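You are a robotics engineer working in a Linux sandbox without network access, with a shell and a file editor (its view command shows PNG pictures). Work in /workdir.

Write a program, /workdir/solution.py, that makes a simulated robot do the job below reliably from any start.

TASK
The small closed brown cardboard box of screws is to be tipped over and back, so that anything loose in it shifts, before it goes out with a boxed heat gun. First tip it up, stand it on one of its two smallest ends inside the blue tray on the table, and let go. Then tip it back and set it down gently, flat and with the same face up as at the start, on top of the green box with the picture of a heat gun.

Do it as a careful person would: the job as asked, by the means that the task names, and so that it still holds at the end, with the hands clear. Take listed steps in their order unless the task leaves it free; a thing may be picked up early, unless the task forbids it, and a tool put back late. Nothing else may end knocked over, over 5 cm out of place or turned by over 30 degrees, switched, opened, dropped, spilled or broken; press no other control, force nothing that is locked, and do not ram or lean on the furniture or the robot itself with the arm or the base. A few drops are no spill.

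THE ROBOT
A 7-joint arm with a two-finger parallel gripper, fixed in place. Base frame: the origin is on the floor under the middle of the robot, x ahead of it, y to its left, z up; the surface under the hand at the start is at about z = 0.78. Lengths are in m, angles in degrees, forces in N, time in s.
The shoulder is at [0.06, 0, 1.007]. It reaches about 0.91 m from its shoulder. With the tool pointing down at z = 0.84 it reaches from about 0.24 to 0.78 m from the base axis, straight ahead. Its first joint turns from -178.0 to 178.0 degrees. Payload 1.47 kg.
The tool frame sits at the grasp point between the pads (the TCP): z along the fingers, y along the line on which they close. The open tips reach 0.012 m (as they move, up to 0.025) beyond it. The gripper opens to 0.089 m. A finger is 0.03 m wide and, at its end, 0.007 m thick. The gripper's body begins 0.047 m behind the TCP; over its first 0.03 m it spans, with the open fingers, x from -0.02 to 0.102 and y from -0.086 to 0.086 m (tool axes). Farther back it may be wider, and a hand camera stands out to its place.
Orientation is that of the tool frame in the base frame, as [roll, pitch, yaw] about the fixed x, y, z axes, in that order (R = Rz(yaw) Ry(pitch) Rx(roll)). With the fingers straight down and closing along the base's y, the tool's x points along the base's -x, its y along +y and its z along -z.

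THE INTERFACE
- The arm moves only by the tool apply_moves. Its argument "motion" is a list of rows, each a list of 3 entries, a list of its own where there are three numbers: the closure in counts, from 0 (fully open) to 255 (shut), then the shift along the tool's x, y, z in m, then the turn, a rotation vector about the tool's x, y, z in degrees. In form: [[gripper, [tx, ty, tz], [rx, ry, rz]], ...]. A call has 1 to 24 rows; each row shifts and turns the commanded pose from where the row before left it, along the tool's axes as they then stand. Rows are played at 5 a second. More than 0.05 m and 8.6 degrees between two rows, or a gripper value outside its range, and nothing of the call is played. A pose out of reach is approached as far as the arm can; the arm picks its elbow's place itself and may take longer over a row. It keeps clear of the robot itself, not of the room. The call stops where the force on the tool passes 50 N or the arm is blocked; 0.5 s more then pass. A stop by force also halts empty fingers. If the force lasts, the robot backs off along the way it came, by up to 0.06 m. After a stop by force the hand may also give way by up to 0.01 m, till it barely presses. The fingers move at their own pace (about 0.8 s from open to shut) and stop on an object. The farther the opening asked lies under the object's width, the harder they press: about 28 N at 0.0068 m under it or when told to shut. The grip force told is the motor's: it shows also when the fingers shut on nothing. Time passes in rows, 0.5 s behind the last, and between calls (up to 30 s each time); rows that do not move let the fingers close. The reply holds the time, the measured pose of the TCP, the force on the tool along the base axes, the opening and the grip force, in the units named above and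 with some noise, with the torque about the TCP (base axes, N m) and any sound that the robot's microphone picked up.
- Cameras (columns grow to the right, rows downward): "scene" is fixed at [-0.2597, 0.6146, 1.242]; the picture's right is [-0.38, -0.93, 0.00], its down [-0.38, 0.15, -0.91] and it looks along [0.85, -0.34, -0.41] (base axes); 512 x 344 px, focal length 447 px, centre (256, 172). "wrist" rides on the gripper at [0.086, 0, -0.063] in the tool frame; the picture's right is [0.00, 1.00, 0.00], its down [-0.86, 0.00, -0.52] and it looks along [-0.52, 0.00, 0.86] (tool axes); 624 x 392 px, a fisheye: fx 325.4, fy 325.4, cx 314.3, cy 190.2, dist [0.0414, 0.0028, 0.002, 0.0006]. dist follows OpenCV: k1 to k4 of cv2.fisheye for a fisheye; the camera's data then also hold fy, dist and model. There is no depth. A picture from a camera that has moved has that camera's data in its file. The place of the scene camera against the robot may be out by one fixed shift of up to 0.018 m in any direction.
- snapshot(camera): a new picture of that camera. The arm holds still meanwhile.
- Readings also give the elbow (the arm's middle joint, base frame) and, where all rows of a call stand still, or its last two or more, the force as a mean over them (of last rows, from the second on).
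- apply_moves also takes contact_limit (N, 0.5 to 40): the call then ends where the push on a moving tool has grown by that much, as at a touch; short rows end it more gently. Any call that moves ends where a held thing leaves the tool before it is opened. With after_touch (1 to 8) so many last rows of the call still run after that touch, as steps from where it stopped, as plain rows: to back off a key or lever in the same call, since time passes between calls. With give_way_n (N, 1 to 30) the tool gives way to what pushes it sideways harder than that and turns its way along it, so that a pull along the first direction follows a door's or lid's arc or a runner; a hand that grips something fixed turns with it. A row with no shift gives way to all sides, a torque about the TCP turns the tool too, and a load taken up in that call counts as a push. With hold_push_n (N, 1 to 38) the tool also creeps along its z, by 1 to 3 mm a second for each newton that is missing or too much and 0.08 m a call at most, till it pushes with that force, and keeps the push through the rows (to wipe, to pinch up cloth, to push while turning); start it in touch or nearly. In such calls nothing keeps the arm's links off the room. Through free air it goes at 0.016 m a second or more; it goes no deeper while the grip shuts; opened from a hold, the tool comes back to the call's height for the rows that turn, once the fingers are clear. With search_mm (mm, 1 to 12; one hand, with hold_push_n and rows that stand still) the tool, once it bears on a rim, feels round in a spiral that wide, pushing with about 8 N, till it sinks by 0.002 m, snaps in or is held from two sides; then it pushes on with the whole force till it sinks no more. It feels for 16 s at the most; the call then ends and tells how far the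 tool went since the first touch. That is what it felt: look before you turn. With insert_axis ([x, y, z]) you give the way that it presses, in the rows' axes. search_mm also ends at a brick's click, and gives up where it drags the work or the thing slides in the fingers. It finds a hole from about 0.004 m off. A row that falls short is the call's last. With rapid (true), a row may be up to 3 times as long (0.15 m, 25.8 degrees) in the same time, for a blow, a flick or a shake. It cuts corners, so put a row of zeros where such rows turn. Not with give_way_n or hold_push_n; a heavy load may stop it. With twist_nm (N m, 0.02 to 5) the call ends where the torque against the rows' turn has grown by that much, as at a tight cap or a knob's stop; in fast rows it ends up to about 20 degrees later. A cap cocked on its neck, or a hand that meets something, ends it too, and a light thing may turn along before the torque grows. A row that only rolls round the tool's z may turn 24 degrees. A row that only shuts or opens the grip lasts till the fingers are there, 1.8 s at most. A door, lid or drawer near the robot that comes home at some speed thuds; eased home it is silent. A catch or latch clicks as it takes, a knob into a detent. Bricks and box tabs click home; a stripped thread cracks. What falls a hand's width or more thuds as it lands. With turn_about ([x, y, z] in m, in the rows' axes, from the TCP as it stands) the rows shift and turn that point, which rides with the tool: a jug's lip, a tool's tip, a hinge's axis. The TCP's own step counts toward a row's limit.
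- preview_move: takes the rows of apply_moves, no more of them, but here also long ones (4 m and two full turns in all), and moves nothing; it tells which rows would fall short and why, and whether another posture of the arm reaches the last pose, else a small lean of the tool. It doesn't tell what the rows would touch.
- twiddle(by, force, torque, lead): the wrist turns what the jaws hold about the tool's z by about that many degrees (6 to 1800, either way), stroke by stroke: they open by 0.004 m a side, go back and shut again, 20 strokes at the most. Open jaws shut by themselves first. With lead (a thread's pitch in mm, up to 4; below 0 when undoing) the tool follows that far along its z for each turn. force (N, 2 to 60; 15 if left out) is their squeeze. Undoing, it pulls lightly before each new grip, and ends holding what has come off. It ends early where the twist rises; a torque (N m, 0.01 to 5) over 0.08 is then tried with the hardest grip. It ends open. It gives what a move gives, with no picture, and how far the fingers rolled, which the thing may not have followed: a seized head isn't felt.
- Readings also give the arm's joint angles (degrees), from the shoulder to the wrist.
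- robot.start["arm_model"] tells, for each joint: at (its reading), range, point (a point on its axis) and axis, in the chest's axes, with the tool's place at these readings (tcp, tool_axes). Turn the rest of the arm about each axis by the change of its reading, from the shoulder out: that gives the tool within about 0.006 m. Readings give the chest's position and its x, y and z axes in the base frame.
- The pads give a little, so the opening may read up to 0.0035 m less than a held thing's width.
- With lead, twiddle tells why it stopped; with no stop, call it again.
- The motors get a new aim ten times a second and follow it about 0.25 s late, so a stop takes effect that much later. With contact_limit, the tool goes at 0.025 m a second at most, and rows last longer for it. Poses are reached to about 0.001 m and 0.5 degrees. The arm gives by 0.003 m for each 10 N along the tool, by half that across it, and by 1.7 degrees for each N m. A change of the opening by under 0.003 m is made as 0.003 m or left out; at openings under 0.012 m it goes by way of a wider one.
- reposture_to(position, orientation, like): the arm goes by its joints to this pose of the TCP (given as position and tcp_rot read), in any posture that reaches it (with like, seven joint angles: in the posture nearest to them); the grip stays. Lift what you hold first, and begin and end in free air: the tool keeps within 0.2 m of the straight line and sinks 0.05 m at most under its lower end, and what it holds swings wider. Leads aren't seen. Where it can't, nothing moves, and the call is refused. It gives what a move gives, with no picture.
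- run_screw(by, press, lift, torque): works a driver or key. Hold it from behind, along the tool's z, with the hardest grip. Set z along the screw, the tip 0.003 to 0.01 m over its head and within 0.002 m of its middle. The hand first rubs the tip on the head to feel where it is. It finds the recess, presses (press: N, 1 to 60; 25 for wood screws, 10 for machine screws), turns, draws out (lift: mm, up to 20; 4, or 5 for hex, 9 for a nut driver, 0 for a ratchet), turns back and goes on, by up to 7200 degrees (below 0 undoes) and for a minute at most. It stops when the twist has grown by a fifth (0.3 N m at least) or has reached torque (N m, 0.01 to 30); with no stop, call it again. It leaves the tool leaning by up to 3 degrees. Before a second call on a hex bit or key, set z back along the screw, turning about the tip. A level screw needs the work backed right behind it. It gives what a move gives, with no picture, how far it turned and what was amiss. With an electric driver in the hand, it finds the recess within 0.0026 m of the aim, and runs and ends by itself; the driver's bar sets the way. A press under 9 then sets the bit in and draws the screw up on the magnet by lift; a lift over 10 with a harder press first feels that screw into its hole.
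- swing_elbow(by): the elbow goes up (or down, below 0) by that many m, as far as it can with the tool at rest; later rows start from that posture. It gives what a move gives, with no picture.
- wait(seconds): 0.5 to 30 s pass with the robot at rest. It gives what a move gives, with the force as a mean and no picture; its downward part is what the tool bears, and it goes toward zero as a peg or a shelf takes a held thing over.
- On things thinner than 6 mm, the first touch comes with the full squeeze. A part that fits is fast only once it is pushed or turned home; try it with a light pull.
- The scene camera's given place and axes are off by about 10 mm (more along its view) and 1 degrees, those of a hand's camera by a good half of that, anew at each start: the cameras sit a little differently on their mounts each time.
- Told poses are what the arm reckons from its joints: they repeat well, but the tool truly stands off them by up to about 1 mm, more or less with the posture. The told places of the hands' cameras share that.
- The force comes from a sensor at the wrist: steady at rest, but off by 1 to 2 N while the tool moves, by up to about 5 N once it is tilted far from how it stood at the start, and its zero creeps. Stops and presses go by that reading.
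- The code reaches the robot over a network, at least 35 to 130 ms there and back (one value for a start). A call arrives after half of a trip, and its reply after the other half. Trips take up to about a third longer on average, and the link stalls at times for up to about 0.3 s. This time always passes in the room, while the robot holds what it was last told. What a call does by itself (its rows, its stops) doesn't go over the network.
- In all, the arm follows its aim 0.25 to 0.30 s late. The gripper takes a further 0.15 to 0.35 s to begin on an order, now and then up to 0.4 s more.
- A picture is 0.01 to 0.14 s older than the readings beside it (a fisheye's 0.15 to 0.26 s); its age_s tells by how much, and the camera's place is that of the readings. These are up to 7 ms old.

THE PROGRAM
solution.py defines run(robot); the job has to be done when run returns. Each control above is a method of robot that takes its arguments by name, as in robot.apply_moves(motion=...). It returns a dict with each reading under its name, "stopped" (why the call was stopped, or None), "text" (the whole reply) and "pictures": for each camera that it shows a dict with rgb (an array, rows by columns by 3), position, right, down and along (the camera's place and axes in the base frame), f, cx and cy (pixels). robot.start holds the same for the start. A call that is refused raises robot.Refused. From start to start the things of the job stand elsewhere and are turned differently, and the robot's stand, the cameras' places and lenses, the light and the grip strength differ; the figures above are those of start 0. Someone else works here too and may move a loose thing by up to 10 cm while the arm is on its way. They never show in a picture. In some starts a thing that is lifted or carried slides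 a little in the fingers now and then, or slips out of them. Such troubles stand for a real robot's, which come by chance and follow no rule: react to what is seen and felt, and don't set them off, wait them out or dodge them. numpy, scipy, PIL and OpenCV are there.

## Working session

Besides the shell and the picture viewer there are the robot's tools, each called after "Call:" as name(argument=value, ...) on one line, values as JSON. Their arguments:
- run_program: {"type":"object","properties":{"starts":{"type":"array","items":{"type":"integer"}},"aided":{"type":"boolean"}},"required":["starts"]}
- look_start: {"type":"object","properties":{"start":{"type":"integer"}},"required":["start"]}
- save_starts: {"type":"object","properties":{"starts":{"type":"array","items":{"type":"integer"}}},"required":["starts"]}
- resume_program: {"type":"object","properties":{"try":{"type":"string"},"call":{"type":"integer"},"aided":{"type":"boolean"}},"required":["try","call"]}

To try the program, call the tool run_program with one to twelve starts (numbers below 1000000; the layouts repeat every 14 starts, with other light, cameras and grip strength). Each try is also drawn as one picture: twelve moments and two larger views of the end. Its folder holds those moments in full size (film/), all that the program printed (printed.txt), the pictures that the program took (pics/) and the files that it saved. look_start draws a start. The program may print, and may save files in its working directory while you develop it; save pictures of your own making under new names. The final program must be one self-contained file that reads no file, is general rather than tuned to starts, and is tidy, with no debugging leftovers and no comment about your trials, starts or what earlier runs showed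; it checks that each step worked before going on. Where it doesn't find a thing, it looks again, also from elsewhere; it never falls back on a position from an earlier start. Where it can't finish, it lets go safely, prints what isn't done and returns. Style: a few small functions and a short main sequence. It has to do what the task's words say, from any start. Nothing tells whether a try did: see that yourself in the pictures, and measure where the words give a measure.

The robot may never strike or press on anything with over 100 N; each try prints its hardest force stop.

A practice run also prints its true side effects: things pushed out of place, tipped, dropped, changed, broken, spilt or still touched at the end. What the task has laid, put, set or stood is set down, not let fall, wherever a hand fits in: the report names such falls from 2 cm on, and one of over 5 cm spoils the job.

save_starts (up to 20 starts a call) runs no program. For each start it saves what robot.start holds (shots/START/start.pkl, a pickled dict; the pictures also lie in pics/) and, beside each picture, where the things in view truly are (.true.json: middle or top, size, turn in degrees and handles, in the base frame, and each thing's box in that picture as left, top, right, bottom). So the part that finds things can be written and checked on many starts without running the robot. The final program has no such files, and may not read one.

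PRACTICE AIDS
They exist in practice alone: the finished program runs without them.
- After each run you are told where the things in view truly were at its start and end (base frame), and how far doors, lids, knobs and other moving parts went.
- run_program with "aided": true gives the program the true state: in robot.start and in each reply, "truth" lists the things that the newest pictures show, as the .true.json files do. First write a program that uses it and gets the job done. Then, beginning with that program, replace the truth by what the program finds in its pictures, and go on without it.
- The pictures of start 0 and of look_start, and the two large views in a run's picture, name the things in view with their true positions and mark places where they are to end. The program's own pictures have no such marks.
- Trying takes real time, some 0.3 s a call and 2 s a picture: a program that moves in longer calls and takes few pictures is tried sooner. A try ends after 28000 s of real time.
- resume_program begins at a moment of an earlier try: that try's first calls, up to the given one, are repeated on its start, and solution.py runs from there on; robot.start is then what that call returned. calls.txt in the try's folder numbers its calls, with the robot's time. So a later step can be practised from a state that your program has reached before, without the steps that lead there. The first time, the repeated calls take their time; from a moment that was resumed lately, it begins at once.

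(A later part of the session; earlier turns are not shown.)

```bash
cd /workdir; cat dev/d_job.py; cat dev/debug.py; cat dev/build.sh; cat dev/tr.sh
```

```text
# ---------------------------------------------------------------- the workplace

class Cell:
    """The arm, its hand camera, and what is known of the things round it."""

    def __init__(self, robot):
        self.robot, self.arm = robot, Arm(robot)
        self.mount, self.white, self.views = np.eye(4), None, []
        self.tray = self.carton = self.box = self.bench = self.clutter = None
        self.grasp = None  # while the box is held
        self.hold = self.seen_hold = None  # the held box in the tool's frame, and as pictured
        self.grid = level_grid(SHOULDER, TABLE, 1.0, 0.01)
        self.bare = np.zeros(self.grid.shape[:2], bool)

    def distance(self, points):
        """From each point to the nearest thing that the arm must keep off."""
        solids = [(TRAY_SOLID, self.tray), (CARTON.shape, self.carton)]
        if self.bench:  # shelves and posts rise beyond the bench's far edge
            frame, width = self.bench
            solids.append(([((width / 2 + 1, 0, 2), (2, 6, 2))], frame))
        nearest = points[..., 2] - TABLE
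        for shape, T in solids:
            for middle, size in shape if T is not None else []:
                over = abs(carry(inv(T), points) - middle) - np.array(size) / 2
                far = norm(np.maximum(over, 0), axis=-1) + np.minimum(over.max(-1), 0)
                nearest = np.minimum(nearest, far)
        if self.clutter is not None:
            nearest = np.minimum(nearest, self.clutter.query(points, distance_upper_bound=0.09)[0])
        return nearest

    def view(self):
        view = View(self.robot.snapshot(camera="wrist")["pictures"]["wrist"], self.mount, self.white)
        fingers = [((0, s * (self.arm.gap / 2 + 0.032), -0.02), (0.036, 0.07, 0.075)) for s in (-1, 1)]
        view.clear &= view.beside(fingers, self.arm.T)
        if self.tray is not None:
            on_tray = cv2.erode(np.uint8(~view.beside(TRAY_SOLID, self.tray, 1)), np.ones((21, 21)))
            view.on_tray = (on_tray > 0) & view.beside(fingers, self.arm.T, 2)
        return view

    def holds_box(self):
        return self.grasp is not None and self.arm.gap > self.grasp.width - 0.006

    def try_to_go(self, corners, shift=0.03, turn=7.0, **limits):
        arrived = self.arm.follow(between([self.arm.w, *corners], shift, turn), **limits)
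        if self.grasp and not self.holds_box():
            raise Trouble("the screw box slipped out of the fingers")
        return arrived

    def go(self, corners, *steps, **limits):
        if not self.try_to_go(corners, *steps, **limits):
            raise Trouble("the arm was stopped on its way")

    def look_down(self, p, twist=0.0):
        """A view from high over p, or None if the hand cannot get there."""
        heading = azimuth(p) + twist
        w = np.r_[p[:2] - 0.08 * ahead(heading)[:2], LOOK_HEIGHT, heading, 31]
        way = route(self, self.arm.w, self.arm.q, w, self.hold, (1.01, 1.07))
        if not way:
            return None
        self.go(way.corners)
        view = self.view()
        if self.hold is not None:
            view.clear &= view.beside(BOX.shape, self.arm.T @ self.seen_hold)
        return view

    def map_bench(self, view):
        """Add the bare bench that the view shows, and find the bench's edges anew."""
        grey = view.mask("grey")
        if self.carton is not None:
            grey *= view.beside(CARTON.shape, self.carton, 0)
        self.bare |= ((view.sample(grey, self.grid) > 0.9)
                      & (norm(self.grid[..., :2] - view.camera[:2, 3], axis=2) < 0.5)
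                      & (norm(self.grid[..., :2] - SHOULDER, axis=2) > 0.3))
        self.bench = bench_frame(self.grid[self.bare])
        self.views.append(view)

    def map_clutter(self, view):
        """Note the dark tools that lie on the bench, and that it is bare under the box."""
        dark = view.mask("black") & view.clear
        for kind, T in ((TRAY, self.tray), (CARTON, self.carton), (BOX, self.box)):
            dark &= view.beside(kind.shape, T, 10)
        rays = view.rays[::3, ::3][dark[::3, ::3] > 0]
        frame, width = self.bench
        rays = rays[abs(carry(inv(frame), view.on_level(rays, TABLE))[:, 0]) < width / 2 - 0.03]
        self.clutter = cKDTree(np.vstack([view.on_level(rays, TABLE + h) for h in (0.02, 0.05, 0.07)]))
        self.bare |= view.sample(~view.beside(BOX.shape, self.box, 12), self.grid) > 0.5

    def on_bench(self, T):
        frame, width = self.bench
        return within(frame, T[:3, 3], (width / 2 + 0.06, 2)) and norm(T[:2, 3] - SHOULDER) < 0.9

    def box_rests(self, view, ray):
        """The ways in which the box may rest where that ray meets it."""
        rests = []
        for turn, height in zip(((0, 90, 0), (90, 0, 0), (0, 0, 0)), SIZE):
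            for place in (ON_CARTON, IN_TRAY, ON_BENCH):
                T = pose(view.on_level(ray, place.height + height / 2), turn)
                if place_at(self, T[:3, 3]) is place and self.on_bench(T):
                    rests.append(T)
        return [T for T in rests if self.box is not None or upward(T)[2]]


def tray_rests(view, ray):
    p = view.on_level(ray, TABLE + 0.06)
    return [pose(p)] if 0.25 < norm(p[:2] - SHOULDER) < 0.85 else []


def search(cell, kind, detector, hints):
    """(pose, view) of a thing seen from right above; looks at the hints, then along the bench."""
    frame, _ = cell.bench
    middle = carry(inv(frame), cell.tray[:3, 3])[0, 1]
    along = carry(frame, [(0, middle + t, TABLE) for t in (0.3, -0.3, 0, 0.55, -0.55)])
    for p in [*hints, *along]:
        for _ in range(3):
            view = cell.look_down(p)
            score, T = detector(view) if view else (0, None)
            if score < 0.36 or not cell.on_bench(T):
                break
            off, p = norm(T[:2, 3] - p[:2]), T[:3, 3]
            if score > kind.proof and off < 0.07:
                return T, view
            if off < 0.02:
                break
    raise Trouble(f"the {kind.name} was not found")


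def hints_from(cell, detector):
    """Where the views taken so far best show the thing."""
    score, T = best(f for f in map(detector, cell.views) if f[0] > 0.36 and cell.on_bench(f[1]))
    return [T[:3, 3]] if score else []


def survey_tray(cell):
    """Find the tray, and on it how the hand camera sits."""
    arm, scene = cell.arm, View(cell.robot.start["pictures"]["scene"])
    _, seen = detect(scene, TRAY, tray_rests)
    towards = azimuth(arm.w if seen is None else seen[:3, 3])
    hints = [(*SHOULDER, TABLE) + 0.5 * ahead(towards + a) for a in (0, 30, -30)]
    if seen is not None:
        hints.insert(0, seen[:3, 3])
    cell.try_to_go([np.r_[SHOULDER + 0.38 * ahead(azimuth(arm.w))[:2], 1.12, arm.w[3:]]])
    arm.reposture(np.r_[SHOULDER + 0.38 * ahead(towards)[:2], 1.12, towards + 55, 10])
    for p in hints:
        for _ in range(3):
            views = [cell.look_down(p, 55)]
            _, tray = detect(views[0], TRAY, tray_rests) if views[0] else (0, None)
            if tray is None:
                break
            p = tray[:3, 3]
            views += filter(None, [cell.look_down(p, -55) or cell.look_down(p)])
            cell.white = bench_colour(np.vstack([view.rgb for view in views]))
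            for view in views:
                view.white = cell.white
            mount, tray = calibrate(views, tray)
            for view in views:
                view.camera = view.told @ mount
            if min(proof(view, TRAY, view.mask("blue"), tray) for view in views) > 0.75:
                cell.mount, cell.tray = mount, tray
                for view in views:
                    cell.map_bench(view)
                return
    raise Trouble("the blue tray was not found")


def find_tray(cell):
    cell.tray, _ = search(cell, TRAY, lambda view: detect(view, TRAY, tray_rests), [cell.tray[:3, 3]])


def find_carton(cell):
    hints = hints_from(cell, detect_carton) if cell.carton is None else [cell.carton[:3, 3]]
    cell.carton, view = search(cell, CARTON, detect_carton, hints)
    cell.map_bench(view)


def find_box(cell, fell=False):
    """Look for the box from above, and note what lies round it."""
    def detector(view):
        return detect(view, BOX, cell.box_rests)

    last = cell.box
    box, view = search(cell, BOX, detector, hints_from(cell, detector) if last is None else [last[:3, 3]])
    cell.box = box if last is None else name_faces(box, last, fell)
    mask = patches(view, TRAY, cell.tray, 10)
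    if mask.sum() > 1500 and proof(view, TRAY, mask, cell.tray) < 0.5:
        find_tray(cell)
    cell.map_bench(view)
    cell.map_clutter(view)


def name_faces(box, last, fell):
    """Top and bottom look alike: name the faces by how far a fallen box has rolled from `last`."""
    roll = np.cross(UP, box[:3, 3] - last[:3, 3])
    roll *= min(90 / 0.06, 150 / (norm(roll) + 1e-6))
    toppled = extent(upward(box)) != extent(upward(last))
    likely = (pose(turn=roll * (fell or toppled)) @ last)[:3, :3]
    return max((box @ pose(turn=turn) for turn in ((0, 0, 0), *(180 * np.eye(3)))),
               key=lambda T: np.sum(T[:3, :3] * likely) + 2 * T[2, :3] @ likely[2])


def track(view, kind, old):
    """The thing's pose refined by the view, or None if it is no longer about there."""
    score, new = fit(view, kind, patches(view, kind, old, 10), old, (0.03, 0.03, 20, 0.001))
    new[2, 3] = old[2, 3]
    same = norm(new[:3, 3] - old[:3, 3]) < 0.015 and np.trace(inv(new) @ old) > 3.97
    return new if score > kind.proof and same else None


def box_stays(cell):
    seen = track(cell.view(), BOX, cell.box)
    if seen is not None:
        cell.box = seen
    return seen is not None


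def goal_stays(cell, goal, view):
    """Whether the view shows the tray or the heat gun box still in its place."""
    if goal is ON_CARTON:
        score, seen = detect_carton(view)
        return score > 0.4 and norm(seen[:2, 3] - cell.carton[:2, 3]) < 0.02
    return goal is ON_BENCH or track(view, TRAY, cell.tray) is not None


# ---------------------------------------------------------------- handling

def aim(cell, grasp):
    """The grasp pose after a fresh look at the box."""
    if not box_stays(cell):
        raise Trouble("the screw box is not where it was")
    w = grasp_poses(cell.box[None], grasp)[0]
    w[3] = cell.arm.w[3] + wrap(w[3] - cell.arm.w[3])
    return w


def pick(cell, grasp):
    """Take the box, tip it flat if it stands, and lift it to carrying height."""
    arm = cell.arm
    arm.grip(opening(grasp))
    cell.go(reach(cell, grasp_poses(cell.box[None], grasp)[0], opening(grasp)).corners)
    w = aim(cell, grasp)
    cell.go([hover(cell, w)])
    cell.go([w], contact_limit=6)
    cell.go([aim(cell, grasp)], contact_limit=6)
    arm.grip(grasp.width - SQUEEZE)
    if abs(arm.gap - grasp.width) > 0.005:
        raise Trouble("the fingers did not close on the screw box")
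    view = cell.view()
    _, seen = fit(view, BOX, patches(view, BOX, cell.box, 30), cell.box, (0.005, 0.005, 2, 0.005))
    cell.grasp, cell.hold, cell.seen_hold = grasp, inv(arm.T) @ cell.box, inv(arm.T) @ seen
    lift = plan_lift(cell, arm.w, arm.q, cell.hold, grasp)
    if not lift:
        release(cell)
        raise Trouble("there is no room to lift the screw box")
    cell.go(lift.corners, 0.02, 5)


def check_hold(cell, view):
    """Measure how the box has slid in the fingers, and take it out of the view's free pixels."""
    def slip(T, x, z, pitch=0.0):
        return hand @ pose((x, 0, z), (0, pitch, 0)) @ inv(hand) @ T

    hand = cell.arm.T
    old = hand @ cell.seen_hold
    for leeway in ((0.005, 0.005), (0.005, 0.005, 5)):
        score, new = fit(view, BOX, patches(view, BOX, old, 30), old, leeway, slip)
        if score > BOX.proof:
            cell.hold = inv(hand) @ new @ inv(old) @ hand @ cell.hold
            cell.seen_hold = inv(hand) @ new
            break
    view.clear &= view.beside(BOX.shape, hand @ cell.seen_hold)


def set_down(cell, goal):
    """Carry the box to the goal, lower and tip it, feel for the ground, and let go."""
    arm, up, found_anew = cell.arm, cell.grasp.up, False
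    for _ in range(4):
        plan = plan_set_down(cell, arm.w, arm.q, goal, cell.hold, cell.grasp)
        if not plan:
            break
        over, down = plan
        cell.go(over.corners)
        view = cell.view()
        check_hold(cell, view)
        if found_anew or goal_stays(cell, goal, view):
            w = set_down_poses(cell.hold, up, np.array([goal.height * UP]), arm.w[3])[0]
            w[:2] = arm.w[:2]
            if lower(cell, [*down.corners[:-1], raised(w, LIFT)], w):
                return release(cell)
            cell.go([raised(arm.w, down.corners[0, 2] - arm.w[2])])
        (find_tray if goal is IN_TRAY else find_carton)(cell)
        cell.go([np.r_[arm.w[:4], cell.grasp.carry_tilt]])
        found_anew = True
    raise Trouble("the screw box could not be set down")


def lower(cell, corners, w):
    """Feel down along the corners to w; tells whether the box came to rest about there."""
    if cell.try_to_go(corners, 0.01, 5, contact_limit=8):
        touched = not cell.try_to_go([raised(w, -0.012)], 0.0015, contact_limit=2.5)
        return touched and cell.arm.w[2] - w[2] < 0.016
    return False


def release(cell):
    """Open the fingers and raise them clear of the box."""
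    arm, grasp = cell.arm, cell.grasp
    if grasp:
        cell.box = (arm.T if cell.holds_box() else tool(arm.behind)) @ cell.hold
    cell.grasp = cell.hold = None
    if grasp or arm.closure < 255 * (1 - DRAG_GAP / OPEN) - 1:
        arm.grip(opening(grasp) if grasp else max(arm.gap, min(OPEN, arm.gap + 0.02)))
    if arm.w[2] < CARRY_HEIGHT + 0.02:
        cell.try_to_go([hover(cell, arm.w)], 0.015)


def settle(cell, goal):
    """Give the box a moment, then see how it rests."""
    up = upward(cell.box)
    turn = Rotation.align_vectors([UP], [cell.box[:3, :3] @ up])[0].as_matrix()
    cell.box[:3, :3], cell.box[2, 3] = turn @ cell.box[:3, :3], goal.height + extent(up) / 2
    cell.arm.read(cell.robot.wait(seconds=1.5))
    if not box_stays(cell):
        find_box(cell)


def drag(cell, way, corners):
    """Draw the flat box along with the fingertips pressed lightly on it."""
    cell.arm.grip(DRAG_GAP)
    cell.go(way.corners)
    if not box_stays(cell):
        raise Trouble("the screw box is not where it was")
    cell.go([raised(corners[0], 0.016)], contact_limit=5)
    if cell.try_to_go([raised(corners[0], -0.01)], 0.0015, contact_limit=3):
        raise Trouble("the fingertips did not meet the screw box")
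    hold = inv(cell.arm.T) @ cell.box
    cell.try_to_go(corners[1:] + (cell.arm.w - corners[0]), 0.008, 4, hold_push_n=4)
    cell.box = cell.arm.T @ hold
    release(cell)
    cell.arm.grip(OPEN)
    find_box(cell)


def let_go(cell):
    """Free the hand, first setting down a box that it still holds; tells whether the box fell."""
    arm, fell = cell.arm, cell.grasp is not None and not cell.holds_box()
    if cell.holds_box():
        as_it_is = cell.grasp._replace(up=upward(arm.T @ cell.hold))
        plan = plan_set_down(cell, arm.w, arm.q, ON_BENCH, cell.hold, as_it_is)
        if plan:
            arm.follow(between(plan[0].corners))
        arm.follow(between([arm.w, raised(arm.w, TABLE - arm.w[2])], 0.003), contact_limit=3)
    release(cell)
    return fell


def advance(cell, goal):
    """One step towards the goal; tells whether the box was set down there."""
    flat = upward(cell.box)[2] != 0
    least = 0.003 if place_at(cell, cell.box[:3, 3]) is IN_TRAY else 0.01
    targets = [place for place in dict.fromkeys((goal, IN_TRAY)) if grasps(upward(cell.box), place)]
    for target, least in product(targets, (least, 0.002)):
        grasp = plan_transfer(cell, cell.box, target, least)
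        if grasp:
            pick(cell, grasp)
            set_down(cell, target)
            settle(cell, target)
            return target is goal
        press = flat and least > 0.002 and plan_drag(cell, target)
        if press:
            drag(cell, *press)
            return False
    raise Trouble("there is no free way to take the screw box")


def bring(cell, goal):
    """Work until the box has been set down at the goal and is seen to rest there as asked."""
    for _ in range(12):
        try:
            if (advance(cell, goal) and place_at(cell, cell.box[:3, 3]) is goal
                    and tuple(upward(cell.box)) in goal.ups):
                return
        except Trouble as trouble:
            print(f"Looking again: {trouble}.")
            find_box(cell, fell=let_go(cell))
    raise Trouble("too many tries went wrong")


def run(robot):
    cell = Cell(robot)
    left = ["standing the screw box in the tray", "laying it on the heat gun box"]
    try:
        survey_tray(cell)
        find_carton(cell)
        find_box(cell)
        bring(cell, IN_TRAY)
        left.pop(0)
        bring(cell, ON_CARTON)
        cell.try_to_go([raised(cell.arm.w, 0.06)])
        print("Done: the screw box stood on end in the tray and now lies on the heat gun box.")
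    except (Trouble, robot.Refused) as trouble:
        let_go(cell)
        print(f"Not done: {' and '.join(left)}; {trouble}.")


# ======== development logging only
import pickle as _pickle, time as _time, traceback as _tb
_LOG, _OUT = [], []
def _say(*a):
    _OUT.append(' '.join(str(x) for x in a))
np.set_printoptions(suppress=True, precision=4, linewidth=200)
class _Spy:
    def __init__(s, r): s.r = r; s.start = r.start; s.Refused = r.Refused; _LOG.append(('start', {}, r.start)); s.truth = None
    def __getattr__(s, n):
        def call(**k):
            try: r = getattr(s.r, n)(**k)
            except s.Refused as e: _say('   REFUSED', n, e); raise
            _LOG.append((n, k, r))
            if 'position' in r:
                s.T = pose(r['position']); s.T[:3, :3] = Rotation.from_euler('xyz', r['tcp_rot'], degrees=True).as_matrix()
                extra = [l for l in r['text'].split('\n') if l.split(':')[0] not in ('time_s','position','tcp_rot','contact_force','ft_torque','finger_gap','finger_force','joint angles','elbow','chest position','chest axes','mean force',"joints allow a turn about the tool's z of")]
                _say(f'   #{len(_LOG)-1}', n[:5], len(k.get('motion', [])), k.get('contact_limit', ''), r['time_s'], r['position'], r['tcp_rot'], np.round(r['joint angles']).astype(int).tolist(), 'F', r['contact_force'], r['finger_gap'], r['finger_force'], (r['stopped'] or '')[:70], extra or '')
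            else: _say(f'   #{len(_LOG)-1}', n)
            for t in r.get('truth', []):
                if t['name'] == 'small screw box' and (n == 'snapshot' or t['centre'] != s.truth):
                    s.truth = t['centre']; _say('      truth', t['centre'], t.get('yaw'), t.get('tilt'), 'in tool', carry(inv(s.T), t['centre'])[0].round(3))
            return r
        return call
def _brief(x):
    if isinstance(x, np.ndarray) and x.shape == (4, 4): return f'T({x[:3,3]} rv{Rotation.from_matrix(x[:3,:3]).as_euler("xyz",degrees=True).round(1)})'
    if isinstance(x, Grasp): return f'G(front{x.front} tilt {x.tilt} carry {x.carry_tilt} up{x.up} w{x.width})'
    if isinstance(x, Way): return 'way'
    if isinstance(x, Place): return x.spots.__name__
    if isinstance(x, Kind): return x.name
    if isinstance(x, np.ndarray) and x.size > 16: return f'arr{x.shape}'
    if isinstance(x, (View, Cell)) or callable(x): return '.'
    if type(x) in (tuple, list): return '(' + ', '.join(_brief(y) for y in x) + ')'
    if isinstance(x, float): return '%.3f' % x
    return str(x)
def _wrap(name, after=None):
    f = globals()[name]
    def g(*a, **k):
        t = _time.process_time()
        try: r = f(*a, **k)
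        except Trouble as e: _say(name, 'TROUBLE', e); raise
        _say(name, _brief([x for x in a if isinstance(x, (Kind, Place))]), '->', _brief(r), after(*a) if after else '', '%.1fs' % (_time.process_time() - t)); return r
    globals()[name] = g
for _n in ('search', 'calibrate', 'plan_transfer', 'detect_carton', 'goal_stays', 'lower', 'plan_drag', 'let_go'): _wrap(_n)
_wrap('check_hold', lambda c, v: _brief(c.hold))
_wrap('track', lambda v, k, T: 'proof %.2f' % fit(v, k, patches(v, k, T, 10), T, (0.03, 0.03, 20, 0.001))[0])
_wrap('name_faces', lambda b, l, f: 'last %s fell %s' % (_brief(l), f))
_print = print
def print(*a): _say('PRINT', *a); _print(*a)
_run = run
def run(robot):
    try: _run(_Spy(robot))
    finally:
        open('trace.txt', 'w').write('\n'.join(_OUT) + '\n'); _pickle.dump(_LOG, open('log.pkl', 'wb'))
cd /workdir; cat dev/a_head.py dev/b_see.py dev/c_move.py dev/d_job.py > dev/core.py
if [ "$1" = final ]; then cp dev/core.py solution.py; else cat dev/core.py dev/debug.py > solution.py; fi
python3 -c "import solution" && wc -l dev/core.py; rm -rf __pycache__
#!/bin/sh
# compact trace
grep -v -e '^bench_frame' -e '^detect_carton' -e 'snapshot$' /workdir/runs/$1/trace.txt | sed -e 's/np.float64//g; s/array//g; s/  */ /g; s/\[ /[/g; s/, /,/g; s/stopped in row \([0-9]*\): the force on the tool changed.*/TOUCH \1/' | cut -c1-${2:-190}
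```

```bash
cd /workdir; sh dev/build.sh; ls runs
```

```text
1045 dev/core.py
002_start1
003_start5
006_start20
006_start21
006_start29
006_start30
006_start31
006_start32
006_start33
006_start36
006_start37
006_start38
006_start39
006_start40
007_start5
008_start12
008_start26
008_start33
008_start4
008_start6
008_start7
009_start12
010_start7
```

Call:
run_program(starts=[4,6,7,26,5], aided=true)

```text
start 4: the program ran to its end; ended at 242 s after 110 calls; force stops 0; side effects: none; picture: runs/011_start4/film.png
truly, at the start (base frame, m): small screw box middle [0.133, 0.561, 0.797], turned -37.0 degrees; parts tray top [0.327, 0.463, 0.784], turned -129.0 degrees; sample heat gun box middle [0.549, 0.215, 0.82], turned -135.0 degrees; parts tray middle [0.327, 0.463, 0.84], turned -129.0 degrees; parts tray middle [0.761, 0.003, 0.84], turned -43.0 degrees
truly, at the end (base frame, m): small screw box middle [0.68, 0.018, 0.818], turned -167.0 degrees; parts tray top [0.327, 0.463, 0.784], turned -129.0 degrees; sample heat gun box middle [0.549, 0.215, 0.82], turned -135.0 degrees; parts tray middle [0.327, 0.463, 0.84], turned -129.0 degrees
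truly, parts that move: heat gun switch slides from 0 (shut) to 16 (open) mm: 0 at the start, 0 to 0 on the way, 0 at the end
Looking again: the screw box slipped out of the fingers.
solution.py:1079: UserWarning: Gimbal lock detected. Setting third angle to zero since it is not possible to uniquely determine all angles.
  if type(x) in (tuple, list): return '(' + ', '.join(_brief(y) for y in x) + ')'
solution.py:826: UserWarning: Gimbal lock detected. Setting third angle to zero since it is not possible to uniquely determine all angles.
  cell.box = box if last is None else name_faces(box, last, fell)
Looking again: there is no free way to take the screw box.
solution.py:1088: UserWarning: Gimbal lock detected. Setting third angle to zero since it is not possible to uniquely determine all angles.
  _say(name, _brief([x for x in a if isinstance(x, (Kind, Place))]), '->', _brief(r), after(*a) if after else '', '%.1fs' % (_time.process_time() - t)); return r
Looking again: there is no free way to take the screw box.
Looking again: there is no free way to take the screw box.
Looking again: there is no free way to take the screw box.
Looking again: there is no free way to take the screw box.
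Looking again: there is no free way to take the screw box.
Looking again: there is no free way to take the screw box.
Looking again: there is no free way to take the screw box.
Looking again: there is no free way to take the screw box.
Looking again: there is no free way to take the screw box.
Looking again: there is no free way to take the screw box.
Not done: laying it on the heat gun box; too many tries went wrong.

start 6: the program ran to its end; ended at 98 s after 42 calls; force stops 0; side effects: none; picture: runs/011_start6/film.png
truly, at the start (base frame, m): small screw box middle [0.126, 0.694, 0.797], turned -135.0 degrees; sample heat gun box middle [0.529, 0.306, 0.82], turned -135.0 degrees
truly, at the end (base frame, m): small screw box middle [0.076, 0.677, 0.797], turned -141.0 degrees; sample heat gun box middle [0.529, 0.306, 0.82], turned -135.0 degrees; heat gun middle [-0.047, 0.861, 0.816], turned -65.0 degrees; heat gun switch middle [-0.052, 0.893, 0.816], slid to 0.0 (shut 0.0, open 0.016); parts tray middle [0.352, 0.547, 0.84], turned -61.0 degrees
truly, parts that move: heat gun switch slides from 0 (shut) to 16 (open) mm: 0 at the start, 0 to 0 on the way, 0 at the end
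Looking again: the arm was stopped on its way.
Not done: standing the screw box in the tray and laying it on the heat gun box; the arm was stopped on its way.

start 7: the program ran to its end; ended at 331 s after 130 calls; force stops 0; side effects: none; picture: runs/011_start7/film.png
truly, at the start (base frame, m): small screw box middle [0.088, 0.591, 0.797], turned -135.0 degrees; sample heat gun box middle [0.491, 0.202, 0.82], turned -135.0 degrees; parts tray middle [0.228, 0.414, 0.84], turned -107.0 degrees
truly, at the end (base frame, m): small screw box middle [0.039, 0.619, 0.797], turned -137.0 degrees; sample heat gun box middle [0.491, 0.202, 0.82], turned -135.0 degrees; parts tray middle [0.228, 0.414, 0.84], turned -107.0 degrees
truly, parts that move: heat gun switch slides from 0 (shut) to 16 (open) mm: 0 at the start, 0 to 0 on the way, 0 at the end
Not done: standing the screw box in the tray and laying it on the heat gun box; too many tries went wrong.

start 26: the program ran to its end; ended at 234 s after 116 calls; force stops 0; side effects: none; picture: runs/011_start26/film.png
truly, at the start (base frame, m): small screw box middle [0.239, 0.615, 0.797], turned 57.0 degrees; sample heat gun box middle [0.578, 0.177, 0.82], turned 44.0 degrees; parts tray middle [0.816, 0.019, 0.84], turned -43.0 degrees
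truly, at the end (base frame, m): small screw box middle [0.508, 0.314, 0.815], turned 101.0 degrees; parts tray top [0.391, 0.44, 0.784], turned -44.0 degrees; sample heat gun box middle [0.578, 0.177, 0.82], turned 44.0 degrees; parts tray middle [0.391, 0.44, 0.84], turned -44.0 degrees
truly, parts that move: heat gun switch slides from 0 (shut) to 16 (open) mm: 0 at the start, 0 to 0 on the way, 0 at the end
Looking again: the heat gun box was not found.
Looking again: the screw box slipped out of the fingers.
solution.py:1079: UserWarning: Gimbal lock detected. Setting third angle to zero since it is not possible to uniquely determine all angles.
  if type(x) in (tuple, list): return '(' + ', '.join(_brief(y) for y in x) + ')'
solution.py:826: UserWarning: Gimbal lock detected. Setting third angle to zero since it is not possible to uniquely determine all angles.
  cell.box = box if last is None else name_faces(box, last, fell)
Looking again: there is no free way to take the screw box.
solution.py:1088: UserWarning: Gimbal lock detected. Setting third angle to zero since it is not possible to uniquely determine all angles.
  _say(name, _brief([x for x in a if isinstance(x, (Kind, Place))]), '->', _brief(r), after(*a) if after else '', '%.1fs' % (_time.process_time() - t)); return r
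Looking again: there is no free way to take the screw box.
Looking again: there is no free way to take the screw box.
Looking again: there is no free way to take the screw box.
Looking again: there is no free way to take the screw box.
Looking again: there is no free way to take the screw box.
Looking again: there is no free way to take the screw box.
Looking again: there is no free way to take the screw box.
Looking again: there is no free way to take the screw box.
Looking again: there is no free way to take the screw box.
Not done: laying it on the heat gun box; too many tries went wrong.

start 5: the program crashed; ended at 250 s after 120 calls; force stops 0; side effects: line block is still touched; picture: runs/011_start5/film.png
truly, at the start (base frame, m): small screw box middle [0.207, 0.47, 0.797], turned 178.0 degrees; parts tray top [0.395, 0.26, 0.784], turned -97.0 degrees; sample heat gun box middle [0.675, -0.009, 0.82], turned -140.0 degrees; parts tray middle [0.395, 0.26, 0.84], turned -97.0 degrees
truly, at the end (base frame, m): small screw box middle [0.243, 0.434, 0.797], turned 177.0 degrees; sample heat gun box middle [0.675, -0.009, 0.82], turned -140.0 degrees; parts tray middle [0.395, 0.26, 0.84], turned -97.0 degrees
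truly, parts that move: heat gun switch slides from 0 (shut) to 16 (open) mm: 0 at the start, 0 to 0 on the way, 0 at the end
(cell, ON_CARTON)
    ~~~~~^^^^^^^^^^^^^^^^^
  File "solution.py", line 1027, in bring
    find_box(cell, fell=let_go(cell))
                        ~~~~~~^^^^^^
  File "solution.py", line 1086, in g
    try: r = f(*a, **k)
             ~^^^^^^^^^
  File "solution.py", line 995, in let_go
    release(cell)
    ~~~~~~~^^^^^^
  File "solution.py", line 954, in release
    arm.grip(opening(grasp) if grasp else max(arm.gap, min(OPEN, arm.gap + 0.02)))
    ~~~~~~~~^^^^^^^^^^^^^^^^^^^^^^^^^^^^^^^^^^^^^^^^^^^^^^^^^^^^^^^^^^^^^^^^^^^^^^
  File "solution.py", line 345, in grip
    self.read(self.robot.apply_moves(motion=[[closure, [0, 0, 0], [0, 0, 0]]] * 6))
              ~~~~~~~~~~~~~~~~~~~~~~^^^^^^^^^^^^^^^^^^^^^^^^^^^^^^^^^^^^^^^^^^^^^^
  File "solution.py", line 1058, in call
    try: r = getattr(s.r, n)(**k)
             ~~~~~~~~~~~~~~~^^^^^
           ~~~~~~~~~~~~^^
Refused: -1 is not a number from 0 to 255

During handling of the above exception, another exception occurred:

Traceback (most recent call last):
  File "solution.py", line 1098, in run
    try: _run(_Spy(robot))
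         ~~~~^^^^^^^^^^^^^
  File "solution.py", line 1044, in run
    let_go(cell)
    ~~~~~~^^^^^^
  File "solution.py", line 1086, in g
    try: r = f(*a, **k)
             ~^^^^^^^^^
  File "solution.py", line 995, in let_go
    release(cell)
    ~~~~~~~^^^^^^
  File "solution.py", line 954, in release
    arm.grip(opening(grasp) if grasp else max(arm.gap, min(OPEN, arm.gap + 0.02)))
    ~~~~~~~~^^^^^^^^^^^^^^^^^^^^^^^^^^^^^^^^^^^^^^^^^^^^^^^^^^^^^^^^^^^^^^^^^^^^^^
  File "solution.py", line 345, in grip
    self.read(self.robot.apply_moves(motion=[[closure, [0, 0, 0], [0, 0, 0]]] * 6))
              ~~~~~~~~~~~~~~~~~~~~~~^^^^^^^^^^^^^^^^^^^^^^^^^^^^^^^^^^^^^^^^^^^^^^
  File "solution.py", line 1058, in call
    try: r = getattr(s.r, n)(**k)
             ~~~~~~~~~~~~~~~^^^^^
Refused: -1 is not a number from 0 to 255
```

```bash
cd /workdir; sh dev/tr.sh 011_start4 170 | head -150
```

```text
 #1 apply 7 2.1 [0.385,0.1966,1.1207] [-179.9,0.2,-179.9] [36,-18,-4,110,-1,88,-148] F [-0.1,0.1,0.0] 0.089 0.1 
 truth [0.133,0.561,0.797] -37.0 0 in tool [0.252 0.365 0.322]
 #2 repos 0 4.7 [0.2584,0.3238,1.1204] [-179.8,-10.1,113.6] [56,-23,-2,116,8,82,-61] F [-0.1,-0.3,0.0] 0.089 0.0 
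 #3 apply 7 6.7 [0.3803,0.3949,1.0796] [179.9,-31.0,113.5] [54,-3,-14,108,31,69,-84] F [-0.2,-0.3,0.2] 0.089 0.1 
 truth [0.133,0.561,0.797] -37.0 0 in tool [0.07 -0.161 0.371]
 #5 apply 18 11.4 [0.2524,0.4585,1.0805] [179.7,-31.2,4.6] [31,-7,46,110,-27,67,82] F [0.2,-0.2,0.6] 0.089 0.0 
 truth [0.133,0.561,0.797] -37.0 0 in tool [-0.242 -0.113 0.185]
calibrate () -> (T([0.0004 -0.0015 0.0107] rv[0.2 0.3 -0. ]),T([0.3282 0.465 0.84 ] rv[0. 0. 51.1])) 0.1s
 #7 apply 15 15.6 [0.4667,0.1677,1.078] [-179.6,-30.9,22.2] [33,-30,-9,139,-8,41,6] F [0.2,-0.4,0.6] 0.089 0.1 
 truth [0.133,0.561,0.797] -37.0 0 in tool [-0.282 -0.489 0.162]
search (heat gun box) -> (T([0.5518 0.2198 0.82 ] rv[0. 0. -136.]),.) 0.2s
 #9 apply 18 20.3 [0.12,0.4836,1.0792] [-179.9,-31.0,82.7] [69,-21,12,131,8,39,-6] F [0.0,-0.6,0.5] 0.089 0.1 
 truth [0.133,0.561,0.797] -37.0 0 in tool [-0.078 0.004 0.282]
search (screw box) -> (T([0.134 0.5637 0.7975] rv[0. 0. -36.]),.) 0.2s
plan_transfer (tray_spots) -> G(front[0. 1. 0.] tilt 52.5 carry 52.5 up[-0. -1. -0.] w0.07) 0.6s
 #11 apply 11 24.5 [0.1182,0.541,0.8775] [179.3,-52.4,54.7] [46,13,45,133,-108,36,127] F [0.0,-0.9,1.0] 0.089 0.1 
 truth [0.133,0.561,0.797] -37.0 0 in tool [-0.049 -0. 0.069]
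track (screw box) -> T([0.131 0.5616 0.7975] rv[0. 0. -36.1]) proof 0.96 0.1s
 #13 apply 3 25.9 [0.1145,0.5387,0.8778] [-179.9,-52.5,54.0] [46,12,45,133,-108,36,128] F [0.3,-1.0,0.9] 0.089 0.0 
 #14 apply 5 6 29.8 [0.115,0.5398,0.8084] [-179.8,-52.5,53.5] [50,26,43,132,-119,46,137] F [0.3,-1.2,1.2] 0.089 0.0 
 truth [0.133,0.561,0.797] -37.0 0 in tool [0.008 0.002 0.029]
track (screw box) -> T([0.1309 0.5619 0.7975] rv[0. 0. -36.]) proof 0.96 0.1s
 #16 apply 3 6 31.2 [0.1145,0.5387,0.8074] [-179.8,-52.5,54.0] [50,26,43,132,-120,45,137] F [0.4,-1.2,0.9] 0.089 0.1 
 #17 apply 6 33.6 [0.1136,0.5392,0.8078] [-179.9,-52.6,54.0] [50,26,43,132,-120,46,137] F [1.2,-1.1,2.7] 0.0685 23.6 
 truth [0.133,0.562,0.798] -37.0 0 in tool [0.01 0.002 0.03 ]
 truth [0.133,0.562,0.798] -37.0 0 in tool [0.01 0.002 0.03 ]
 #19 apply 12 36.9 [0.1138,0.5391,0.9552] [-179.9,-52.5,54.0] [43,-2,46,133,-88,26,112] F [0.6,-0.9,0.5] 0.0678 23.4 
 truth [0.132,0.562,0.945] -37.0 0 in tool [0.01 0.001 0.029]
 #20 apply 9 39.9 [0.2752,0.4215,0.9548] [-179.7,-52.5,14.7] [37,-11,40,141,-68,42,114] F [0.1,-0.4,0.2] 0.0678 23.0 
 truth [0.304,0.428,0.945] -76.0 0 in tool [0.01 0.001 0.029]
 truth [0.304,0.428,0.945] -76.0 0 in tool [0.01 0.001 0.029]
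check_hold () -> None T([0.0099 0.0006 0.0257] rv[127.4 0.1 90. ]) 0.0s
track (blue tray) -> T([0.3269 0.4651 0.84 ] rv[0. 0. 51.4]) proof 0.97 0.1s
goal_stays (tray_spots) -> True 0.1s
 #22 apply 15 8 45.0 [0.2757,0.4219,0.8818] [179.9,-22.7,14.9] [35,1,33,136,-34,34,80] F [0.0,-0.2,-0.1] 0.0678 22.6 
 truth [0.295,0.426,0.859] -76.0 30 in tool [0.009 0.001 0.029]
 #23 apply 14 8 48.4 [0.2749,0.4211,0.8812] [-179.9,37.5,14.8] [27,33,32,94,8,85,41] F [-0.5,0.4,-0.5] 0.0678 23.5 
 truth [0.265,0.418,0.853] -75.0 90 in tool [0.009 0.001 0.029]
 #24 apply 24 2.5 52.0 [0.2746,0.4216,0.862] [-179.8,37.4,14.8] [27,34,31,95,8,83,40] F [-0.4,0.1,0.1] 0.0678 23.6 TOUCH 15
 truth [0.264,0.419,0.834] -75.0 90 in tool [0.008 -0. 0.029]
lower () -> True 0.0s
 #25 apply 6 54.2 [0.2746,0.4216,0.862] [-179.8,37.4,14.8] [27,34,31,95,8,83,40] F [-0.5,0.5,-0.3] 0.089 0.0 
 #26 apply 8 56.5 [0.2742,0.4212,0.9401] [179.5,37.3,14.4] [26,29,32,90,10,93,43] F [-0.1,0.5,0.0] 0.089 0.1 
 #27 wait 0 58.5 [0.2743,0.4212,0.94] [179.5,37.3,14.4] [26,29,32,90,10,93,43] F [-0.1,0.6,0.1] 0.089 0.1 
 truth [0.264,0.419,0.834] -75.0 90 in tool [0.056 -0.001 0.091]
track (screw box) -> T([0.2628 0.4198 0.834 ] rv[-90. -0. -74.9]) proof 0.96 0.1s
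plan_transfer (carton_spots) -> G(front[0. 0. 1.] tilt -30.0 carry 60.0 up[0. 0. 1.] w0.07) 0.1s
 #29 apply 4 60.2 [0.2718,0.4222,0.9401] [179.8,30.2,15.3] [27,24,33,96,8,87,42] F [-0.6,0.5,0.1] 0.089 0.1 
 truth [0.264,0.419,0.834] -75.0 90 in tool [0.046 0.001 0.096]
track (screw box) -> T([0.263 0.4197 0.834 ] rv[-90. -0. -75.]) proof 0.95 0.1s
 #31 apply 3 61.7 [0.2725,0.4227,0.9401] [-179.8,29.8,15.0] [27,23,33,96,8,86,42] F [-0.4,0.3,0.0] 0.089 0.0 
 #32 apply 5 6 65.8 [0.2722,0.4215,0.8614] [-179.8,29.8,15.0] [28,28,31,102,6,75,41] F [-0.1,0.3,0.2] 0.089 0.1 
 truth [0.264,0.419,0.834] -75.0 90 in tool [0.006 0. 0.028]
track (screw box) -> T([0.2613 0.4191 0.834 ] rv[-90. -0. -74.5]) proof 0.94 0.1s
 #34 apply 3 6 67.3 [0.2704,0.4225,0.8625] [179.9,30.2,15.4] [28,29,31,102,6,76,41] F [-0.4,0.8,-0.1] 0.089 0.1 
 #35 apply 6 69.7 [0.2707,0.4225,0.863] [179.9,30.2,15.4] [28,29,31,102,6,76,41] F [0.2,0.7,1.5] 0.0685 23.3 
 truth [0.263,0.42,0.834] -75.0 90 in tool [0.008 0. 0.029]
 truth [0.263,0.42,0.834] -75.0 90 in tool [0.008 0. 0.029]
 #37 apply 14 73.4 [0.27,0.4224,0.8819] [-179.8,-25.1,15.5] [37,0,32,137,-38,33,84] F [0.3,-0.2,-0.1] 0.0678 22.7 
 truth [0.29,0.427,0.859] -75.0 35 in tool [0.009 0.001 0.029]
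 #38 apply 14 76.8 [0.2708,0.4228,0.9555] [179.6,-60.0,15.8] [32,-10,48,142,-77,46,124] F [0.7,-0.6,0.6] 0.0678 23.1 
 truth [0.3,0.43,0.949] -75.0 0 in tool [0.009 0.001 0.029]
 #39 apply 13 80.1 [0.5286,0.237,0.9548] [-180.0,-60.3,-35.9] [16,12,33,122,-75,71,127] F [0.3,0.3,0.0] 0.0678 23.0 
 truth [0.553,0.218,0.944] -126.0 3 in tool [0.006 0.001 0.032]
 truth [0.553,0.218,0.944] -126.0 3 in tool [0.006 0.001 0.032]
check_hold () -> None T([0.0023 0.0007 0.0343] rv[120.2 -0.1 89.9]) 0.0s
goal_stays (carton_spots) -> False 0.1s
 #41 apply 14 83.9 [0.4787,0.1863,1.0807] [-179.5,-31.1,23.7] [40,-27,-14,136,-11,40,8] F [0.4,-0.5,0.3] 0.0678 23.3 
 truth [0.497,0.194,1.056] -66.0 33 in tool [0.004 0.001 0.031]
 truth [0.497,0.194,1.056] -66.0 33 in tool [0.004 0.001 0.031]
 #43 apply 21 88.9 [0.1069,0.5946,1.0784] [179.9,-31.0,85.7] [69,1,16,110,0,38,0] F [0.1,-0.4,0.3] 0.0678 23.3 
 truth [0.109,0.614,1.054] -5.0 33 in tool [0.004 0.001 0.031]
 truth [0.109,0.614,1.054] -5.0 33 in tool [0.004 0.001 0.031]
 #45 apply 12 92.2 [-0.1692,0.6725,1.0807] [-179.7,-30.9,108.8] [92,26,23,78,-13,47,7] F [0.2,-0.7,0.1] 0.0678 22.6 
 truth [-0.174,0.691,1.053] 19.0 36 in tool [0.002 0.002 0.034]
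 truth [-0.174,0.691,1.053] 19.0 36 in tool [0.002 0.002 0.034]
 #47 apply 15 96.5 [0.1857,0.4179,1.0806] [179.9,-30.8,63.7] [70,-31,5,138,-5,42,14] F [0.0,-0.3,0.4] 0.0666 23.8 
 truth [0.194,0.434,1.049] -27.0 40 in tool [-0.001 0. 0.036]
 #48 apply 14 100.0 [0.4699,0.2164,1.0796] [-180.0,-31.0,27.6] [48,-27,-18,135,-14,40,11] F [0.0,-0.6,0.4] 0.0666 23.7 
 truth [0.486,0.224,1.042] -63.0 45 in tool [-0.004 0.001 0.041]
 truth [0.486,0.224,1.042] -63.0 45 in tool [-0.004 0.001 0.041]
 #50 apply 3 101.5 [0.4797,0.1899,1.0805] [179.9,-31.0,24.4] [46,-27,-19,135,-15,41,11] F [0.3,-0.2,0.2] 0.0666 23.8 
 truth [0.496,0.196,1.043] -66.0 45 in tool [-0.004 0.001 0.041]
 truth [0.496,0.196,1.043] -66.0 45 in tool [-0.004 0.001 0.041]
 #52 apply 12 104.8 [0.2871,0.394,1.0799] [-179.8,-31.1,60.1] [68,-27,-7,136,-5,40,4] F [0.2,-0.6,0.3] 0.0666 24.0 
 truth [0.296,0.409,1.043] -30.0 45 in tool [-0.004 0. 0.041]
 truth [0.296,0.409,1.043] -30.0 45 in tool [-0.004 0. 0.041]
 #54 apply 19 109.4 [-0.0533,0.7702,1.0796] [-179.9,-31.2,98.3] [92,45,13,47,-11,58,4] F [0.2,-0.4,0.1] 0.0666 23.8 
 truth [-0.055,0.786,1.035] 8.0 51 in tool [-0.01 0.001 0.046]
 truth [-0.055,0.786,1.035] 8.0 51 in tool [-0.01 0.001 0.046]
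 #56 apply 18 113.9 [0.3262,0.3872,1.0836] [179.6,-30.9,48.4] [66,-24,-7,133,-13,41,17] F [0.3,-0.4,0.0] 0.0666 23.8 
 truth [0.335,0.396,1.031] -42.0 58 in tool [-0.016 0. 0.052]
 #57 apply 17 117.9 [0.6397,0.0702,1.0801] [179.9,-31.0,6.7] [46,-2,-38,112,-3,38,2] F [0.3,-0.1,0.1] 0.0666 23.9 
 truth [0.651,0.071,1.025] -83.0 60 in tool [-0.019 0. 0.053]
 truth [0.651,0.071,1.025] -83.0 60 in tool [-0.019 0. 0.053]
 #59 apply 13 120.4 [0.6999,-0.1171,1.0789] [-179.7,-30.8,-8.9] [31,16,-47,96,20,43,-14] F [0.7,-0.1,0.7] 0.0589 0.2 stopped in row 8: the held thing left the tool; the c
 truth [0.68,0.018,0.818] -167.0 90 in tool [-0.168 -0.129 0.204]
search TROUBLE the screw box slipped out of the fingers
PRINT Looking again: the screw box slipped out of the fingers.
 #60 apply 6 122.8 [0.6999,-0.1167,1.0788] [-179.8,-30.8,-8.9] [31,16,-47,96,20,43,-14] F [0.5,0.1,0.5] 0.089 0.0 
let_go () -> True 0.0s
 #61 apply 6 124.6 [0.6216,-0.056,1.0805] [-179.8,-31.2,-5.7] [42,-8,-46,116,-10,38,7] F [0.1,-0.2,0.4] 0.089 0.0 
 truth [0.68,0.018,0.818] -167.0 90 in tool [-0.093 -0.079 0.251]
 #63 apply 5 126.7 [0.6015,0.0172,1.0794] [-180.0,-30.6,1.9] [44,-12,-39,120,-13,39,9] F [0.3,-0.2,0.4] 0.089 0.0 
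 truth [0.68,0.018,0.818] -167.0 90 in tool [-0.066 0.002 0.265]
search (screw box) -> (T([0.6828 0.0198 0.815 ] rv[-19.4 90. 0. ]),.) 0.9s
name_faces () -> T([0.6828 0.0198 0.815 ] rv[-160.6 -90. 0. ]) last T([0.701 -0.0635 1.0518] rv[-28.8 0. -94.5]) fell True 0.0s
 #65 apply 19 131.7 [0.2895,0.3964,1.0791] [179.7,-31.0,59.9] [72,-27,-11,136,-9,40,7] F [0.1,-0.4,0.4] 0.089 0.0 
 truth [0.68,0.018,0.818] -167.0 90 in tool [-0.247 0.527 0.159]
search (blue tray) -> (T([0.3277 0.4645 0.84 ] rv[0. 0. 51.]),.) 0.2s
plan_transfer (tray_spots) -> None 0.0s
plan_transfer (tray_spots) -> None 0.0s
PRINT Looking again: there is no free way to take the screw box.
let_go () -> False 0.0s
 #67 apply 19 136.5 [0.6033,0.0179,1.0793] [179.9,-31.1,1.8] [43,-12,-39,120,-14,38,10] F [0.1,-0.2,0.3] 0.089 0.0 
 truth [0.68,0.018,0.818] -167.0 90 in tool [-0.069 0.002 0.263]
search (screw box) -> (T([0.6833 0.0184 0.815 ] rv[-19.4 90. 0. ]),.) 0.6s
name_faces () -> T([0.6833 0.0184 0.815 ] rv[-160.6 -90. 0. ]) last T([0.6828 0.0198 0.815 ] rv[-160.6 -90. 0. ]) fell False 0.0s
 #69 apply 19 141.6 [0.2868,0.3947,1.0813] [-179.8,-30.8,60.0] [73,-27,-11,136,-8,41,6] F [0.2,-0.5,0.7] 0.089 0.0 
 truth [0.68,0.018,0.818] -167.0 90 in tool [-0.246 0.529 0.158]
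search (blue tray) -> (T([0.328 0.4645 0.84 ] rv[0. 0. 51.]),.) 0.3s
plan_transfer (tray_spots) -> None 0.0s
plan_transfer (tray_spots) -> None 0.0s
PRINT Looking again: there is no free way to take the screw box.
let_go () -> False 0.0s
 #71 apply 19 146.5 [0.6048,0.0162,1.079] [-179.9,-31.0,1.6] [45,-12,-41,120,-14,38,10] F [0.3,0.0,0.4] 0.089 0.0 
 truth [0.68,0.018,0.818] -167.0 90 in tool [-0.07 0.001 0.262]
search (screw box) -> (T([0.683 0.0184 0.815 ] rv[-19.7 90. 0. ]),.) 0.6s
name_faces () -> T([0.683 0.0184 0.815 ] rv[-160.3 -90. 0. ]) last T([0.6833 0.0184 0.815 ] rv[-160.6 -90. 0. ]) fell False 0.0s
 #73 apply 19 151.6 [0.286,0.3939,1.0803] [179.9,-31.0,60.3] [74,-28,-12,136,-10,40,7] F [0.0,-0.4,0.8] 0.089 0.0 
 truth [0.68,0.018,0.818] -167.0 90 in tool [-0.248 0.528 0.158]
search (blue tray) -> (T([0.3281 0.4644 0.84 ] rv[0. 0. 51.]),.) 0.3s
plan_transfer (tray_spots) -> None 0.0s
plan_transfer (tray_spots) -> None 0.0s
PRINT Looking again: there is no free way to take the screw box.
let_go () -> False 0.0s
 #75 apply 19 156.5 [0.6037,0.0165,1.0799] [-180.0,-30.8,1.9] [45,-12,-40,120,-14,39,9] F [0.5,0.0,0.4] 0.089 0.0 
 truth [0.68,0.018,0.818] -167.0 90 in tool [-0.069 0.001 0.264]
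search (screw box) -> (T([0.6835 0.0182 0.815 ] rv[-19.4 90. 0. ]),.) 0.7s
name_faces () -> T([0.6835 0.0182 0.815 ] rv[-160.6 -90. 0. ]) last T([0.683 0.0184 0.815 ] rv[-160.3 -90. 0. ]) fell False 0.0s
 #77 apply 19 161.7 [0.2892,0.3961,1.0794] [179.8,-31.0,59.7] [72,-27,-10,136,-9,40,7] F [0.3,-0.4,0.6] 0.089 0.1 
 truth [0.68,0.018,0.818] -167.0 90 in tool [-0.245 0.528 0.159]
search (blue tray) -> (T([0.328 0.4646 0.84 ] rv[0. 0. 50.9]),.) 0.3s
plan_transfer (tray_spots) -> None 0.0s
plan_transfer (tray_spots) -> None 0.0s
PRINT Looking again: there is no free way to take the screw box.
let_go () -> False 0.0s
 #79 apply 19 166.7 [0.6045,0.0165,1.0795] [180.0,-31.0,1.7] [45,-12,-41,120,-14,38,10] F [0.0,0.2,0.1] 0.089 0.1 
 truth [0.68,0.018,0.818] -167.0 90 in tool [-0.07 0.001 0.263]
search (screw box) -> (T([0.6828 0.0203 0.815 ] rv[-19.4 90. 0. ]),.) 1.0s
```

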